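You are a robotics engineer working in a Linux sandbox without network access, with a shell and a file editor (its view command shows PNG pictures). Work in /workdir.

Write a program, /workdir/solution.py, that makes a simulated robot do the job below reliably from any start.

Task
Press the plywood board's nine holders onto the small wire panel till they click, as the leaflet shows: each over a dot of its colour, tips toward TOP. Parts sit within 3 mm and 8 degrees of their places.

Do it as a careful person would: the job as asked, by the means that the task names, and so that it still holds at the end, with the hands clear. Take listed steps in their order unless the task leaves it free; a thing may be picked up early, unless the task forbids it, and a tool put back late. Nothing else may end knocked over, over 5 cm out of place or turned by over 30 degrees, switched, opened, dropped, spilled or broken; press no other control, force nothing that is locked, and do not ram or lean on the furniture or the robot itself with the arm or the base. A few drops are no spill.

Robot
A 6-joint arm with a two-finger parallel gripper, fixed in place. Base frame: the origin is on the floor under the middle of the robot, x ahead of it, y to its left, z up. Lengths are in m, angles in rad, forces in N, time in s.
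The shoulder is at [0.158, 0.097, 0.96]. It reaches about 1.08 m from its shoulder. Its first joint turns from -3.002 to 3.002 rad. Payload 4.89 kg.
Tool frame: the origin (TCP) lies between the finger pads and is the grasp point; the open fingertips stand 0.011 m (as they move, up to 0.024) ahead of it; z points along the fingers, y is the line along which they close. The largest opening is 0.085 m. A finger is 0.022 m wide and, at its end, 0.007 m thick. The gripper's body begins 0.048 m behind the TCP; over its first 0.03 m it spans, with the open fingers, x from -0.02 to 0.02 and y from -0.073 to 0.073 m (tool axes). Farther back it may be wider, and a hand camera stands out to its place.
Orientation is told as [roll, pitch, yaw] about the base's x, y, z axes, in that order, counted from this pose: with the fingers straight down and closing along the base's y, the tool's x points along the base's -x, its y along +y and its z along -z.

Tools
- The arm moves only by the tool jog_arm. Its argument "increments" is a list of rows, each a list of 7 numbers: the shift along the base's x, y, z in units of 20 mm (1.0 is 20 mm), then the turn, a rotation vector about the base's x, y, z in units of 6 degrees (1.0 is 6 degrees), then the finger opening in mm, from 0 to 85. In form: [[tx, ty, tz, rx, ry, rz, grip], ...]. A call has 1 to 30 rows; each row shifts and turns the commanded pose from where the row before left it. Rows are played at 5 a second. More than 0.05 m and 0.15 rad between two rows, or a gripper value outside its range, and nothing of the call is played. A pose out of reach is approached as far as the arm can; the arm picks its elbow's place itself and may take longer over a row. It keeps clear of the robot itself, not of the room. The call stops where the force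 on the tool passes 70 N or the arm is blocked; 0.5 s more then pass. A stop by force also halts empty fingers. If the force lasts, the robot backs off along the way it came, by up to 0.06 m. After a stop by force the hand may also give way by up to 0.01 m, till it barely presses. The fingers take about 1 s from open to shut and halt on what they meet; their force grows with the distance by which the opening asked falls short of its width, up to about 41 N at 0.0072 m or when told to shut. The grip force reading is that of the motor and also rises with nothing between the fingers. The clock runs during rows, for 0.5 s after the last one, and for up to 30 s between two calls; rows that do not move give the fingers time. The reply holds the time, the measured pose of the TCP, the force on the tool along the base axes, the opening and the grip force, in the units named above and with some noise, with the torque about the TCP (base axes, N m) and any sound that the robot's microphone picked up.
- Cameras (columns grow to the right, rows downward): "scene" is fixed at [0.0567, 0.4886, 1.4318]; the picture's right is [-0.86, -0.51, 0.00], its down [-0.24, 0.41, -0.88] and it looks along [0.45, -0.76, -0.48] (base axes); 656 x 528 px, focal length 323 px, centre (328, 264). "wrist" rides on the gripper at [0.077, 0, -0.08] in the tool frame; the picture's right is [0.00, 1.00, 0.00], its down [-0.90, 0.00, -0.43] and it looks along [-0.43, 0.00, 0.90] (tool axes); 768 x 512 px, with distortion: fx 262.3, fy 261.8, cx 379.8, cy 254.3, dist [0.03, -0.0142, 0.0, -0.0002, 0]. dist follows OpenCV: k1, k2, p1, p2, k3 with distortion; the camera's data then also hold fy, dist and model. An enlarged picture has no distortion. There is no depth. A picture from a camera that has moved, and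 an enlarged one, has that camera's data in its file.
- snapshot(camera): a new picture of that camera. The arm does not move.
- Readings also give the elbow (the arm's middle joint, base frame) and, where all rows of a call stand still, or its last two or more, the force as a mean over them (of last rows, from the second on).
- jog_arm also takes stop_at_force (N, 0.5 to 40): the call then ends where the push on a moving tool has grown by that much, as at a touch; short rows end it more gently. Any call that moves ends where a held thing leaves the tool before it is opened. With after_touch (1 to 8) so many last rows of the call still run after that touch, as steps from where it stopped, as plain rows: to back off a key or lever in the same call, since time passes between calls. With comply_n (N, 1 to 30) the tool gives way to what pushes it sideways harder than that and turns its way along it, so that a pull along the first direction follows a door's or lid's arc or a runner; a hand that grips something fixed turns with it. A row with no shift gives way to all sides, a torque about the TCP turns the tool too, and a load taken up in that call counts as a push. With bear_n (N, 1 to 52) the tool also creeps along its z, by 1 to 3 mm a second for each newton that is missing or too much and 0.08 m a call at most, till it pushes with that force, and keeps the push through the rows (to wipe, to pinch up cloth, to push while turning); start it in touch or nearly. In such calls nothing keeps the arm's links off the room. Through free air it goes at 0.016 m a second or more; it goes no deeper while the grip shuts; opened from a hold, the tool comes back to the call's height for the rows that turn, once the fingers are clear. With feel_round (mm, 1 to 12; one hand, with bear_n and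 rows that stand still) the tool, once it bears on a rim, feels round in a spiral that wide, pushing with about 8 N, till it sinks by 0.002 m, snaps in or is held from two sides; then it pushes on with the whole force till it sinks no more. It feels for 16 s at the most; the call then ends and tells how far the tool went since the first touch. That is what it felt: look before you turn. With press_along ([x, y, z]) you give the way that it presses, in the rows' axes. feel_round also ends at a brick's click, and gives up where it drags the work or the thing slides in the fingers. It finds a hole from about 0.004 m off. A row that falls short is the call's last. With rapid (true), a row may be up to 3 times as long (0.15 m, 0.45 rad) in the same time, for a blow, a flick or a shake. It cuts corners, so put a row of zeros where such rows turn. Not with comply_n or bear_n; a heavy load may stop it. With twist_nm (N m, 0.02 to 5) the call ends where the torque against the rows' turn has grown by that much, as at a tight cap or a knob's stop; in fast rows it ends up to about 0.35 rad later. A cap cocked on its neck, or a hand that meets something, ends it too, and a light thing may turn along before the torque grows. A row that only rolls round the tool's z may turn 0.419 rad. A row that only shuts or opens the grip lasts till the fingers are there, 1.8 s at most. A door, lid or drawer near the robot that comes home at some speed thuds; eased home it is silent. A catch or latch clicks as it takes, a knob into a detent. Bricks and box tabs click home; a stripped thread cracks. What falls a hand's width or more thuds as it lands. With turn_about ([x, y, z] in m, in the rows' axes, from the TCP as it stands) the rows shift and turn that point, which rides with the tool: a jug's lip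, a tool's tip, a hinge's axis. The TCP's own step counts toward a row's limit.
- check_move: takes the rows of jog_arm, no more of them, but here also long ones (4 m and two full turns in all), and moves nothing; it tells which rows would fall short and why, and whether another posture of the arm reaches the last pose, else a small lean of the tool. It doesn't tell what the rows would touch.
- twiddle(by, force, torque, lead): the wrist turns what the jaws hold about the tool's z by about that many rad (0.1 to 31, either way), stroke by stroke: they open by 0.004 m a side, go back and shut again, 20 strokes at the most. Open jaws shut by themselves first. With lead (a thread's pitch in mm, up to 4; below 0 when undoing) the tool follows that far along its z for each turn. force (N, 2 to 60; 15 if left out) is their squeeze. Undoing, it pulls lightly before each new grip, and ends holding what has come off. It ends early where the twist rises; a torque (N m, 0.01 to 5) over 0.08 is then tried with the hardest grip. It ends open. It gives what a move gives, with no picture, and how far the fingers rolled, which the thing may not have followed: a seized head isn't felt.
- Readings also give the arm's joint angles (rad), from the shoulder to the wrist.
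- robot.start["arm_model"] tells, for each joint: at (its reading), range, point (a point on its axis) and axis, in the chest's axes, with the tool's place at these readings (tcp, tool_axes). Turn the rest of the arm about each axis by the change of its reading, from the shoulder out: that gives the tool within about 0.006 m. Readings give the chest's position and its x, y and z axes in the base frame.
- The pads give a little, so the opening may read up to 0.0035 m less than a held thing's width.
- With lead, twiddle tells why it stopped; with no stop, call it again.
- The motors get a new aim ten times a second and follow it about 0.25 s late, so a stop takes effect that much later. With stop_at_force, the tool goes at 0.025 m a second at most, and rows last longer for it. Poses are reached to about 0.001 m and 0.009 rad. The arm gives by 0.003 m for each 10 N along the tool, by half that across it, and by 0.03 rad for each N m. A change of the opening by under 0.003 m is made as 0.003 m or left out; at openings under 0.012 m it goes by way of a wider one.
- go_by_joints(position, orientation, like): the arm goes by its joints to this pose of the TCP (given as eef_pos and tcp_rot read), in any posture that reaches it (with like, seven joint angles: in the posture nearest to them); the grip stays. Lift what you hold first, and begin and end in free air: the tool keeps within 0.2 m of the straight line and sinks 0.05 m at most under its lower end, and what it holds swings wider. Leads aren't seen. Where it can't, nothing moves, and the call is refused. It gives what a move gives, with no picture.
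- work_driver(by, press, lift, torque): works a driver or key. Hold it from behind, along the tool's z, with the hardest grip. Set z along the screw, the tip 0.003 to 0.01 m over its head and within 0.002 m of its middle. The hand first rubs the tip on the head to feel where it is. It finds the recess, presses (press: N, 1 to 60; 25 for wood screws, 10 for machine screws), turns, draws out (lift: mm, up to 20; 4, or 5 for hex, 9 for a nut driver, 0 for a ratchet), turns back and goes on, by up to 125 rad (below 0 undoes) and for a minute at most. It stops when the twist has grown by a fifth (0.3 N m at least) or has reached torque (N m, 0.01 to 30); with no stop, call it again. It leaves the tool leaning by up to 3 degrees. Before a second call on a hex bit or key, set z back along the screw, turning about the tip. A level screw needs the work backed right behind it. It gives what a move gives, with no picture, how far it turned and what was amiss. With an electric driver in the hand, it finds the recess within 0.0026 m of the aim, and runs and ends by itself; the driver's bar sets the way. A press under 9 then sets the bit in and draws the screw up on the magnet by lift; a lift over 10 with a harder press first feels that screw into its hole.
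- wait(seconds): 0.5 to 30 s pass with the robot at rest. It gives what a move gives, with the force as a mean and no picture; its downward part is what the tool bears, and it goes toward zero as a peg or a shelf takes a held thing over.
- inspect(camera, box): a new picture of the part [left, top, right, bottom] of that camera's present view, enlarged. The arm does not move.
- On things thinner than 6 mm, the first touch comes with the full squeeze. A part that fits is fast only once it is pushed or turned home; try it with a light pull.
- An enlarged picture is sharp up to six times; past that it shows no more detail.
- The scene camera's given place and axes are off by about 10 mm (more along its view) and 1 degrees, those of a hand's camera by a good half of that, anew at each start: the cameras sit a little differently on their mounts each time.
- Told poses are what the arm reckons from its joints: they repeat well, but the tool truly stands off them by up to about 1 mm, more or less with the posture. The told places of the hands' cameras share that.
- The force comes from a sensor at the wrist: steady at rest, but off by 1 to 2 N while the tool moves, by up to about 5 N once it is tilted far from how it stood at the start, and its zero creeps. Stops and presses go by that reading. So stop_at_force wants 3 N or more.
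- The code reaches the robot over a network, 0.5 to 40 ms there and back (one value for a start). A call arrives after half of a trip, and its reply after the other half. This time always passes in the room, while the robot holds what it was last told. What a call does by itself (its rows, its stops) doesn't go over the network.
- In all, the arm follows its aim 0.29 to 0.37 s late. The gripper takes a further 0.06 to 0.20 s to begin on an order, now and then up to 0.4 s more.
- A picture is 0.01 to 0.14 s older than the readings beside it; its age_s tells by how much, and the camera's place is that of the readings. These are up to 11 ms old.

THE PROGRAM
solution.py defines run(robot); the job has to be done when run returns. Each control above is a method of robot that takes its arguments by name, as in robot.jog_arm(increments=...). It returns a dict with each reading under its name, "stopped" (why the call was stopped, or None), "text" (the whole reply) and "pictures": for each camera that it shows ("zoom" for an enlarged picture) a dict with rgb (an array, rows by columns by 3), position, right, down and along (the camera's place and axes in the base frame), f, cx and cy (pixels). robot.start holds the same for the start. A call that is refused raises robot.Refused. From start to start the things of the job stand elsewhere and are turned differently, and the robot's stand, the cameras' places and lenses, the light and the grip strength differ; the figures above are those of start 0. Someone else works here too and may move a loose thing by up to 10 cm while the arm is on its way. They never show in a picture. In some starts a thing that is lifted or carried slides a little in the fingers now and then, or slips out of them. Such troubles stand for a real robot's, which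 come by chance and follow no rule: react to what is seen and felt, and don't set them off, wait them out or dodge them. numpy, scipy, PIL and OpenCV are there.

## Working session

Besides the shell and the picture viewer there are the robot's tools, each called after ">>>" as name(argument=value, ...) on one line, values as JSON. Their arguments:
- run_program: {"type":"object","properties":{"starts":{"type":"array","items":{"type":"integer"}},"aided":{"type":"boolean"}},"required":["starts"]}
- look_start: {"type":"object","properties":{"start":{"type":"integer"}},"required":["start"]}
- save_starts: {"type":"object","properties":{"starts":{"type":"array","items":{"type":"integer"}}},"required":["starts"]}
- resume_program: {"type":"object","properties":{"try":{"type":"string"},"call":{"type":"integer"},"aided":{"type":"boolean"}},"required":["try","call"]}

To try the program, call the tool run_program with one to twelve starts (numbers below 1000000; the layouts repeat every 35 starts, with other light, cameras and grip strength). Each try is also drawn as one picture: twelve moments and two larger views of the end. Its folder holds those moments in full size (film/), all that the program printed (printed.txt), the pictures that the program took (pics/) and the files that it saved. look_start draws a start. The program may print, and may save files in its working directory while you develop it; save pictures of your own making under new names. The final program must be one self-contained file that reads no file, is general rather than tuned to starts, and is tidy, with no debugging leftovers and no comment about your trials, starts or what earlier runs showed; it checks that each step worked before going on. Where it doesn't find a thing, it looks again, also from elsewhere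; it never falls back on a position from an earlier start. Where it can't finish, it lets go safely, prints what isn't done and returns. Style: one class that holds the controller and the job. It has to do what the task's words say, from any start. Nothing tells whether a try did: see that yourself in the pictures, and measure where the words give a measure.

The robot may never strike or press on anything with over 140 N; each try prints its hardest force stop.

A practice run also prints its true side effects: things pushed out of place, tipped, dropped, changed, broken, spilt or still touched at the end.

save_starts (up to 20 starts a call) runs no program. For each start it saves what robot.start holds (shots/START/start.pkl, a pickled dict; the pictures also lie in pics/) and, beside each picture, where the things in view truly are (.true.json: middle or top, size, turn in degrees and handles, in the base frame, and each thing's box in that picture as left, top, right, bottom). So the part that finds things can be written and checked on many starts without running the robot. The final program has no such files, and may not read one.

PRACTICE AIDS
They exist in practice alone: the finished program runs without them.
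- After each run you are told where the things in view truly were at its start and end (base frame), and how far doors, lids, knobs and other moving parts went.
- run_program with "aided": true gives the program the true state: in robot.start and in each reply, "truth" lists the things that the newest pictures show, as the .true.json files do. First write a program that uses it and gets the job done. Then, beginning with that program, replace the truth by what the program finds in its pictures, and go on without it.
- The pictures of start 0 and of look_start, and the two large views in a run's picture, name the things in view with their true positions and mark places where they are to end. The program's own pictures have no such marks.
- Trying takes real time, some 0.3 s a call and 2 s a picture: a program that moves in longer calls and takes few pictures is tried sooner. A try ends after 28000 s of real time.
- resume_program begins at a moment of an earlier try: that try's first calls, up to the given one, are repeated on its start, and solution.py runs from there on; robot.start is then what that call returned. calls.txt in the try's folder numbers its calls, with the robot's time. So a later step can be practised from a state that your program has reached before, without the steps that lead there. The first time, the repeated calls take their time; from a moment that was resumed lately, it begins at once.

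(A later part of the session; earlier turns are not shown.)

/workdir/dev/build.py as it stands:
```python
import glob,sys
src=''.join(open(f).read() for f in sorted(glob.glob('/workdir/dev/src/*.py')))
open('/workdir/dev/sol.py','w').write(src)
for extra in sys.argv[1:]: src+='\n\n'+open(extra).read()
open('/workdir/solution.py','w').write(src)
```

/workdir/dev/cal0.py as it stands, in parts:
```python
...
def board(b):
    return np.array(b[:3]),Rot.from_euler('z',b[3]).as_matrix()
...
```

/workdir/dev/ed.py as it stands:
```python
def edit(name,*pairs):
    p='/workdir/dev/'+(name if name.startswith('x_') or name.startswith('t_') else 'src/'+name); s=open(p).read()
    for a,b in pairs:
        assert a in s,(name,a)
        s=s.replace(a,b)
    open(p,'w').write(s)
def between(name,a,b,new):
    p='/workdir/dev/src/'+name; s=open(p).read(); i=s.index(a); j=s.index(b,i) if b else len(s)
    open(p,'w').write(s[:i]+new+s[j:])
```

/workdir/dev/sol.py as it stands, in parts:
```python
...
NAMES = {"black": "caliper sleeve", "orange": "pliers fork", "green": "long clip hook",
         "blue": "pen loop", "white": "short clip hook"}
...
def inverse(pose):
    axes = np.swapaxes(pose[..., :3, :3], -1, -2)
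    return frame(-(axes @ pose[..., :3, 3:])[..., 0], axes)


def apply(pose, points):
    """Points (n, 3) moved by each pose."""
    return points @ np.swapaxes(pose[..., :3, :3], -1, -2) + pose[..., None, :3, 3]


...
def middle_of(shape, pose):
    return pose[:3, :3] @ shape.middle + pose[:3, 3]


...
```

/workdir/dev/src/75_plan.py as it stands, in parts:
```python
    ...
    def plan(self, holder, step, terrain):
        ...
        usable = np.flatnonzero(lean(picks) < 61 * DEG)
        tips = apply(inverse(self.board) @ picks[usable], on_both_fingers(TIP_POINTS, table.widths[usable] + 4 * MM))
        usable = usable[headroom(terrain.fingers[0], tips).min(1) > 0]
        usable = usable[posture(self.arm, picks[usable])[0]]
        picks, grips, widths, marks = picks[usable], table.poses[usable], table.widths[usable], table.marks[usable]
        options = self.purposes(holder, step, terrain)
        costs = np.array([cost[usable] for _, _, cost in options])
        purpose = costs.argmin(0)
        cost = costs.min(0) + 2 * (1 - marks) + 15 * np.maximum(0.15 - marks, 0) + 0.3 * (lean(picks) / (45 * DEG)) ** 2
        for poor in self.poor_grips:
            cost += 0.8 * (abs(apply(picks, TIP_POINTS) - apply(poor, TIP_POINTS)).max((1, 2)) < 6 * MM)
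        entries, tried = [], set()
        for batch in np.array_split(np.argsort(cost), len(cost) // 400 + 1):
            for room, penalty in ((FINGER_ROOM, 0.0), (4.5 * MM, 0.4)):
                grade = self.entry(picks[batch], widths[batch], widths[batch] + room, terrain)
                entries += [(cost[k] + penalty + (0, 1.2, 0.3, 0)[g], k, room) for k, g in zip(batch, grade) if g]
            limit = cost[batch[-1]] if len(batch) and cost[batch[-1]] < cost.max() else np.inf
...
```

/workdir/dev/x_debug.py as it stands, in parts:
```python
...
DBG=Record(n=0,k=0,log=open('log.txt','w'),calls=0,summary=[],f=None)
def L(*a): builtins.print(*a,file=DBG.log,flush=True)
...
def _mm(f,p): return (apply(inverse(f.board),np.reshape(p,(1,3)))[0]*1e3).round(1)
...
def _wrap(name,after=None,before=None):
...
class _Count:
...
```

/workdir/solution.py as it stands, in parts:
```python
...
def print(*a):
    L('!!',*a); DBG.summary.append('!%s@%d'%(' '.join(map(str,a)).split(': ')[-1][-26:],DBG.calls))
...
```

```bash
cd /workdir/dev; export OMP_NUM_THREADS=1 PYTHONPATH=.:$PYTHONPATH; python3 - <<'E'
from ed import *
edit('75_plan.py',("15 * np.maximum(0.15 - marks, 0)","25 * np.maximum(0.15 - marks, 0)"))
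E
cat > x_slip.py <<'E'
DBG.dropped={}; DBG.rng=None
def _ga(s,n):
    g=getattr(s.r,n)
    def w(*a,**k):
        DBG.calls+=1; f=DBG.f
        if n=='jog_arm' and f is not None and f.held and not DBG.dropped.get(DBG.step) and len(k['increments'])>3 and 'stop_at_force' not in k:
            if DBG.rng is None: DBG.rng=np.random.default_rng(int(abs(f.board[0,3]*1e6))%1000)
            rows=k['increments']; P=middle_of(f.held.shape,f.pose@f.held.in_hand)+np.cumsum(np.array(rows)[:,:3]*.02,0)
            Q=apply(inverse(f.board),P); ok=np.flatnonzero((abs(Q[:,0])<.15)&(abs(Q[:,1])<.075)&(Q[:,2]>.035)&(Q[:,2]<.11))
            if len(ok) and np.linalg.norm(P[-1]-P[0])>.04:
                j=DBG.rng.choice(ok); DBG.dropped[DBG.step]=1; L('DROP',f.held.colour,(Q[j]*1e3).round())
                g(increments=rows[:j+1]+[[0,0,0,0,0,0,min(85,f.gap*1e3+14)]]*2); r=g(increments=[[0]*7]*2); DBG.calls+=1
                r['stopped']='it left the tool (test)'; return r
        return g(*a,**k)
    return w
_Count.__getattr__=_ga
E
cd ..; python3 dev/build.py dev/x_debug.py dev/x_slip.py
```

```text
(no output)
```

>>> run_program(starts=[15,14,16,17,5,37], aided=true)

```text
start 15: the program ran to its end; ended at 5802 s after 2771 calls; force stops 0; side effects: none; picture: runs/015_start15/film.png
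truly, at the start (base frame, m): caliper sleeve middle [0.865, 0.351, 0.878], turned 24.0 degrees; pliers fork middle [0.8, -0.186, 0.877], turned 35.0 degrees; long clip hook middle [0.734, 0.182, 0.868], turned 108.0 degrees; long clip hook middle [0.911, -0.168, 0.877], turned 70.0 degrees; pen loop middle [0.877, -0.185, 0.878], turned -7.0 degrees; pen loop middle [0.966, 0.158, 0.876], turned -65.0 degrees; short clip hook middle [0.744, 0.306, 0.874], turned -171.0 degrees; short clip hook middle [0.828, -0.107, 0.878], turned 141.0 degrees; short clip hook middle [0.781, -0.11, 0.878], turned 14.0 degrees
truly, at the end (base frame, m): caliper sleeve middle [0.923, 0.056, 0.882], turned -81.0 degrees; pliers fork middle [0.934, -0.016, 0.897], turned -81.0 degrees; long clip hook middle [0.916, -0.153, 0.877], turned -92.0 degrees; long clip hook middle [0.836, -0.198, 0.879], turned -84.0 degrees; pen loop middle [0.864, 0.137, 0.879], turned 49.0 degrees; pen loop middle [0.893, 0.014, 0.888], turned 99.0 degrees; short clip hook middle [0.832, 0.189, 0.885], turned -85.0 degrees; short clip hook middle [0.884, -0.107, 0.878], turned 141.0 degrees; short clip hook middle [0.786, -0.13, 0.869], turned 155.0 degrees; small wire panel middle [0.904, -0.059, 0.884], turned -81.0 degrees; bench scale tare button middle [1.035, -0.155, 0.879], slid to -0.0 (shut 0.0, open 0.002); filament scrap middle [1.033, -0.228, 0.861], turned -60.0 degrees; tool panel project board middle [0.886, 0.085, 0.876], turned -84.0 degrees; bench scale middle [1.12, -0.098, 0.869], turned -89.0 degrees; printed hook middle [1.031, 0.084, 0.864], turned -140.0 degrees; printed test cube middle [1.11, 0.065, 0.87], turned -75.0 degrees
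truly, parts that move: bench scale tare button slides from 0 (shut) to 2 (open) mm: -0 at the start, -0 to -0 on the way, -0 at the end
seated 7 real 7114 calls 2771 rss 527  short clip hook@2540 whil !way to the short clip hook@2553 whil !way to the short clip hook@2572 whil !way to the short clip hook@2586 whil !way to the short clip hook@2599 whil !way to the short clip hook@2612 whil !way to the short clip hook@2625 whil !way to the short clip hook@2638 whil !way to the short clip hook@2651 whil !way to the short clip hook@2664 whil !way to the short clip hook@2676 whil !way to the short clip hook@2689 whil !way to the short clip hook@2702 whiu !way to the short clip hook@2715 whil !way to the short clip hook@2729 whil !way to the short clip hook@2743 whil !way to the short clip hook@2756 whil !way to the short clip hook@2770 !ook), 9 (short clip hook).@2771

start 14: the program ran to its end; ended at 4451 s after 2401 calls; force stops 0; side effects: none; picture: runs/015_start14/film.png
truly, at the start (base frame, m): caliper sleeve middle [0.839, 0.327, 0.878], turned 179.0 degrees; pliers fork middle [0.892, -0.052, 0.877], turned 77.0 degrees; long clip hook middle [0.83, 0.396, 0.877], turned -45.0 degrees; long clip hook middle [0.789, -0.12, 0.877], turned 179.0 degrees; pen loop middle [0.907, -0.104, 0.878], turned 73.0 degrees; pen loop middle [0.775, 0.405, 0.878], turned -164.0 degrees; short clip hook middle [0.883, 0.44, 0.869], turned -174.0 degrees; short clip hook middle [0.831, -0.153, 0.878], turned 176.0 degrees; short clip hook middle [0.844, -0.072, 0.878], turned 70.0 degrees
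truly, at the end (base frame, m): caliper sleeve middle [0.782, 0.399, 0.884], turned 180.0 degrees; pliers fork middle [0.854, 0.399, 0.901], turned 1.0 degrees; long clip hook middle [0.999, 0.399, 0.92], turned 0.0 degrees; long clip hook middle [0.926, 0.399, 0.913], turned 0.0 degrees; pen loop middle [0.905, -0.071, 0.879], turned 145.0 degrees; pen loop middle [0.841, 0.207, 0.878], turned 85.0 degrees; short clip hook middle [0.883, 0.44, 0.869], turned -174.0 degrees; short clip hook middle [0.831, -0.153, 0.878], turned 176.0 degrees; short clip hook middle [0.844, -0.072, 0.878], turned 70.0 degrees; bench scale tare button middle [1.029, -0.105, 0.879], slid to -0.0 (shut 0.0, open 0.002); filament scrap middle [1.033, -0.178, 0.861], turned -60.0 degrees; tool panel project board middle [0.855, 0.13, 0.876], turned -90.0 degrees; bench scale middle [1.115, -0.05, 0.869], turned -90.0 degrees; printed hook middle [1.031, 0.134, 0.864], turned -140.0 degrees; printed test cube middle [1.11, 0.115, 0.87], turned -75.0 degrees; thick printed peg middle [1.005, 0.205, 0.875], turned -90.0 degrees
truly, parts that move: bench scale tare button slides from 0 (shut) to 2 (open) mm: -0 at the start, -0 to -0 on the way, -0 at the end; print bed slides from -32 (shut) to 32 (open) mm: -0 at the start, -0 to -0 on the way, -0 at the end; printer heat button slides from 0 (shut) to 2 (open) mm: -0 at the start, -0 to -0 on the way, -0 at the end; printer print button slides from 0 (shut) to 2 (open) mm: -0 at the start, -0 to -0 on the way, -0 at the end; printer carriage slides from -55 (shut) to 30 (open) mm: -0 at the start, -0 to -0 on the way, -0 at the end
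seated 4 real 5750 calls 2401 rss 497 1679 !PARK@1679 bluS ! their way to the pen loop@1700 bluS ! their way to the pen loop@1714 bluS !op don't go over the wires@1777 !PARK@1777 bluS !op don't go over the wires@1848 !PARK@1848 bluS !op don't go over the wires@1920 !PARK@1920 !slipped out of the fingers@1922 blul ! holder was to be put down@1985 !PARK@1985 ! holder was to be put down@1999 !BY TOUCH@1999 blul bluu bluS !op don't go over the wires@2122 !PARK@2122 ! holder was to be put down@2136 !BY TOUCH@2136 bluS ~ !op don't go over the wires@2211 !PARK@2211 bluS !op don't go over the wires@2282 !PARK@2282 bluS !op don't go over the wires@2354 !PARK@2354 bluS !slipped out of the fingers@2378 blul !ook), 9 (short clip hook).@2401

start 16: the program ran to its end; ended at 4052 s after 1623 calls; force stops 0; side effects: wp orange1 on the floor; picture: runs/015_start16/film.png
truly, at the start (base frame, m): caliper sleeve middle [0.913, 0.253, 0.878], turned 102.0 degrees; pliers fork middle [0.743, -0.022, 0.875], turned 67.0 degrees; long clip hook middle [0.854, 0.255, 0.877], turned 167.0 degrees; long clip hook middle [0.937, -0.226, 0.878], turned -72.0 degrees; pen loop middle [0.881, -0.22, 0.878], turned -49.0 degrees; pen loop middle [0.75, 0.337, 0.874], turned 40.0 degrees; short clip hook middle [0.769, 0.227, 0.878], turned 118.0 degrees; short clip hook middle [0.842, -0.218, 0.878], turned 37.0 degrees; short clip hook middle [0.911, -0.146, 0.878], turned -11.0 degrees; small wire panel middle [0.851, 0.03, 0.879], turned -90.0 degrees
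truly, at the end (base frame, m): caliper sleeve middle [0.887, 0.139, 0.884], turned 90.0 degrees; pliers fork middle [0.959, 0.066, 0.008], turned -78.0 degrees; long clip hook middle [0.854, 0.255, 0.877], turned 167.0 degrees; long clip hook middle [0.937, -0.226, 0.878], turned -72.0 degrees; pen loop middle [0.881, -0.22, 0.878], turned -49.0 degrees; pen loop middle [0.75, 0.337, 0.874], turned 40.0 degrees; short clip hook middle [0.769, 0.227, 0.878], turned 118.0 degrees; short clip hook middle [0.842, -0.218, 0.878], turned 37.0 degrees; short clip hook middle [0.911, -0.146, 0.878], turned -11.0 degrees; thick printed peg middle [1.005, 0.105, 0.875], turned -90.0 degrees; printed hook middle [1.031, 0.034, 0.864], turned -140.0 degrees; printed peg middle [1.02, 0.155, 0.875], turned -90.0 degrees; small wire panel middle [0.851, 0.03, 0.879], turned -90.0 degrees; tool panel project board middle [0.855, 0.03, 0.876], turned -90.0 degrees; printed test cube middle [1.11, 0.015, 0.87], turned -75.0 degrees; printed hook middle [1.101, 0.121, 0.864], turned -65.0 degrees
truly, parts that move: bench scale tare button slides from 0 (shut) to 2 (open) mm: -0 at the start, -0 to -0 on the way, -0 at the end
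seated 1 real 4979 calls 1623 rss 559 en@1156 ! pliers fork is to be seen@1179 ! pliers fork is to be seen@1202 ! pliers fork is to be seen@1225 ! pliers fork is to be seen@1248 ! pliers fork is to be seen@1271 ! pliers fork is to be seen@1294 ! pliers fork is to be seen@1317 ! pliers fork is to be seen@1340 ! pliers fork is to be seen@1363 ! pliers fork is to be seen@1386 ! pliers fork is to be seen@1409 ! pliers fork is to be seen@1432 ! pliers fork is to be seen@1461 ! pliers fork is to be seen@1484 ! pliers fork is to be seen@1507 ! pliers fork is to be seen@1530 ! pliers fork is to be seen@1553 ! pliers fork is to be seen@1576 ! pliers fork is to be seen@1599 ! pliers fork is to be seen@1622 !ook), 9 (short clip hook).@1623

start 17: the program ran to its end; ended at 14468 s after 4012 calls; force stops 0; side effects: wp panel on the floor; wp black0 on the floor; wp orange1 on the floor; wp green2 on the floor; wp green3 on the floor; wp blue5 on the floor; picture: runs/015_start17/film.png
truly, at the start (base frame, m): caliper sleeve middle [0.817, 0.357, 0.878], turned -49.0 degrees; pliers fork middle [0.882, -0.061, 0.878], turned 154.0 degrees; long clip hook middle [0.871, 0.324, 0.877], turned -70.0 degrees; long clip hook middle [0.789, -0.144, 0.877], turned 153.0 degrees; pen loop middle [0.916, -0.128, 0.875], turned -32.0 degrees; pen loop middle [0.693, 0.07, 0.875], turned 82.0 degrees; short clip hook middle [0.723, 0.342, 0.878], turned -141.0 degrees; short clip hook middle [0.88, -0.1, 0.878], turned -169.0 degrees; short clip hook middle [0.8, -0.073, 0.878], turned 169.0 degrees
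truly, at the end (base frame, m): caliper sleeve middle [0.839, 0.233, 0.014], turned -110.0 degrees; pliers fork middle [0.814, 0.165, 0.024], turned -110.0 degrees; long clip hook middle [0.763, 0.028, 0.029], turned -109.0 degrees; long clip hook middle [0.788, 0.096, 0.029], turned -110.0 degrees; pen loop middle [0.798, 0.058, 0.886], turned -89.0 degrees; pen loop middle [0.792, 0.211, 0.017], turned -110.0 degrees; short clip hook middle [0.762, 0.241, 0.885], turned -90.0 degrees; short clip hook middle [0.764, 0.13, 0.885], turned -90.0 degrees; short clip hook middle [0.775, -0.046, 0.885], turned -88.0 degrees; bench scale tare button middle [0.979, -0.105, 0.879], slid to -0.0 (shut 0.0, open 0.002); bench scale middle [1.065, -0.05, 0.869], turned -90.0 degrees; printed hook middle [0.981, 0.134, 0.864], turned -140.0 degrees; printed test cube middle [1.06, 0.115, 0.87], turned -75.0 degrees; tool panel project board middle [0.805, 0.13, 0.876], turned -90.0 degrees; filament scrap middle [0.983, -0.178, 0.861], turned -60.0 degrees; thick printed peg middle [0.955, 0.205, 0.875], turned -90.0 degrees
truly, parts that move: bench scale tare button slides from 0 (shut) to 2 (open) mm: -0 at the start, -0 to -0 on the way, -0 at the end; printer file button slides from 0 (shut) to 2 (open) mm: -0 at the start, -0 to -0 on the way, -0 at the end; print head slides from 0 (shut) to 100 (open) mm: 90 at the start, 90 to 90 on the way, 90 at the end
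seated 8 real 20167 calls 4012 rss 642 seen@2895 !liper sleeve is to be seen@3003 !liper sleeve is to be seen@3057 !liper sleeve is to be seen@3098 !liper sleeve is to be seen@3153 !liper sleeve is to be seen@3208 !liper sleeve is to be seen@3251 !liper sleeve is to be seen@3298 !liper sleeve is to be seen@3347 !liper sleeve is to be seen@3390 !liper sleeve is to be seen@3437 !liper sleeve is to be seen@3491 !liper sleeve is to be seen@3539 !liper sleeve is to be seen@3588 !liper sleeve is to be seen@3635 !liper sleeve is to be seen@3678 !liper sleeve is to be seen@3726 !liper sleeve is to be seen@3773 !liper sleeve is to be seen@3862 !liper sleeve is to be seen@3963 !liper sleeve is to be seen@4011 !step 1 (caliper sleeve).@4012

start 5: the program ran to its end; ended at 4588 s after 2719 calls; force stops 0; side effects: none; picture: runs/015_start5/film.png
truly, at the start (base frame, m): caliper sleeve middle [0.574, -0.589, 0.869], turned 121.0 degrees; pliers fork middle [0.253, -0.754, 0.877], turned 133.0 degrees; long clip hook middle [0.509, -0.477, 0.877], turned -29.0 degrees; long clip hook middle [0.176, -0.658, 0.868], turned -130.0 degrees; pen loop middle [0.237, -0.875, 0.879], turned 50.0 degrees; pen loop middle [0.588, -0.465, 0.878], turned -166.0 degrees; short clip hook middle [0.651, -0.5, 0.869], turned 53.0 degrees; short clip hook middle [0.204, -0.77, 0.878], turned 123.0 degrees; short clip hook middle [0.153, -0.79, 0.878], turned -94.0 degrees
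truly, at the end (base frame, m): caliper sleeve middle [0.487, -0.568, 0.894], turned 43.0 degrees; pliers fork middle [0.434, -0.618, 0.902], turned -137.0 degrees; long clip hook middle [0.327, -0.717, 0.905], turned -137.0 degrees; long clip hook middle [0.38, -0.667, 0.907], turned -137.0 degrees; pen loop middle [0.237, -0.875, 0.879], turned 50.0 degrees; pen loop middle [0.513, -0.454, 0.886], turned -121.0 degrees; short clip hook middle [0.651, -0.5, 0.869], turned 53.0 degrees; short clip hook middle [0.216, -0.702, 0.878], turned 114.0 degrees; short clip hook middle [0.153, -0.79, 0.878], turned -94.0 degrees; small wire panel middle [0.383, -0.616, 0.885], turned -137.0 degrees; printed peg middle [0.583, -0.647, 0.875], turned -135.0 degrees; index card middle [0.682, -0.562, 0.861], turned -139.0 degrees; tool panel project board middle [0.379, -0.619, 0.876], turned -135.0 degrees; thick printed peg middle [0.538, -0.672, 0.875], turned -135.0 degrees; index card middle [0.792, -0.459, 0.861], turned -132.0 degrees; printed hook middle [0.506, -0.74, 0.864], turned 175.0 degrees
truly, parts that move: bench scale tare button slides from 0 (shut) to 2 (open) mm: -0 at the start, -0 to -0 on the way, -0 at the end
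seated 4 real 5805 calls 2719 rss 522 over the wires@1781 !PARK@1781 bluS !op don't go over the wires@1852 !PARK@1852 bluS !op don't go over the wires@1923 !PARK@1923 bluS !op don't go over the wires@1995 !PARK@1995 bluS !op don't go over the wires@2066 !PARK@2066 bluS !op don't go over the wires@2138 !PARK@2138 bluS !op don't go over the wires@2209 !PARK@2209 bluS !op don't go over the wires@2281 !PARK@2281 bluS !op don't go over the wires@2352 !PARK@2352 bluS !op don't go over the wires@2424 !PARK@2424 bluS !op don't go over the wires@2496 !PARK@2496 bluS !op don't go over the wires@2567 !PARK@2567 bluS !op don't go over the wires@2639 !PARK@2639 bluS !op don't go over the wires@2710 !PARK@2710 !ook), 9 (short clip hook).@2719

start 37: the program ran to its end; ended at 3460 s after 1985 calls; force stops 0; side effects: none; picture: runs/015_start37/film.png
truly, at the start (base frame, m): caliper sleeve middle [0.653, 0.248, 0.878], turned 145.0 degrees; pliers fork middle [0.592, -0.062, 0.873], turned 35.0 degrees; long clip hook middle [0.773, 0.184, 0.877], turned 78.0 degrees; long clip hook middle [0.677, -0.272, 0.877], turned 56.0 degrees; pen loop middle [0.696, -0.203, 0.878], turned 136.0 degrees; pen loop middle [0.594, 0.252, 0.869], turned 177.0 degrees; short clip hook middle [0.711, 0.178, 0.878], turned 136.0 degrees; short clip hook middle [0.593, -0.211, 0.869], turned -86.0 degrees; short clip hook middle [0.816, -0.293, 0.869], turned 96.0 degrees; small wire panel middle [0.701, -0.02, 0.879], turned -90.0 degrees; tool panel project board middle [0.705, -0.02, 0.876], turned -90.0 degrees
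truly, at the end (base frame, m): caliper sleeve middle [0.738, 0.088, 0.889], turned -90.0 degrees; pliers fork middle [0.737, 0.015, 0.9], turned -90.0 degrees; long clip hook middle [0.736, -0.131, 0.909], turned -91.0 degrees; long clip hook middle [0.737, -0.058, 0.908], turned -90.0 degrees; pen loop middle [0.701, 0.052, 0.893], turned 90.0 degrees; pen loop middle [0.7, -0.094, 0.896], turned 89.0 degrees; short clip hook middle [0.665, 0.089, 0.891], turned -91.0 degrees; short clip hook middle [0.664, -0.021, 0.893], turned -91.0 degrees; short clip hook middle [0.664, -0.13, 0.895], turned -90.0 degrees; small wire panel middle [0.701, -0.021, 0.884], turned -90.0 degrees; tool panel project board middle [0.705, -0.02, 0.876], turned -90.0 degrees; printed hook middle [0.881, -0.016, 0.864], turned -140.0 degrees; thick printed peg middle [0.855, 0.055, 0.875], turned -90.0 degrees; printed peg middle [0.87, 0.105, 0.875], turned -90.0 degrees; printed test cube middle [0.96, -0.035, 0.87], turned -75.0 degrees; bench scale middle [0.965, -0.2, 0.869], turned -90.0 degrees
truly, parts that move: bench scale tare button slides from 0 (shut) to 2 (open) mm: -0 at the start, -0 to -0 on the way, -0 at the end; print bed slides from -32 (shut) to 32 (open) mm: -0 at the start, -0 to -0 on the way, -0 at the end; printer file button slides from 0 (shut) to 2 (open) mm: -0 at the start, -0 to -0 on the way, -0 at the end
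seated 9 real 4257 calls 1985 rss 523  over the wires@947 !PARK@947 bluS !op don't go over the wires@1018 !PARK@1018 bluS !op don't go over the wires@1089 !PARK@1089 bluS !op don't go over the wires@1161 !PARK@1161 bluS !op don't go over the wires@1232 !PARK@1232 bluS whiu whiS !slipped out of the fingers@1326 whiu !slipped out of the fingers@1347 whiS whil !slipped out of the fingers@1414 whiu whiS !slipped out of the fingers@1454 whil whiu whiS !ok don't go over the wires@1568 !PARK@1568 whiS !ok don't go over the wires@1639 !PARK@1639 whiS whil whiu whiS !slipped out of the fingers@1754 whiu whiS !ok don't go over the wires@1845 !PARK@1845 whiS !DOUBT@1910 !p hook is off its crossing@1916 greS ! holders are pressed home.@1985
```

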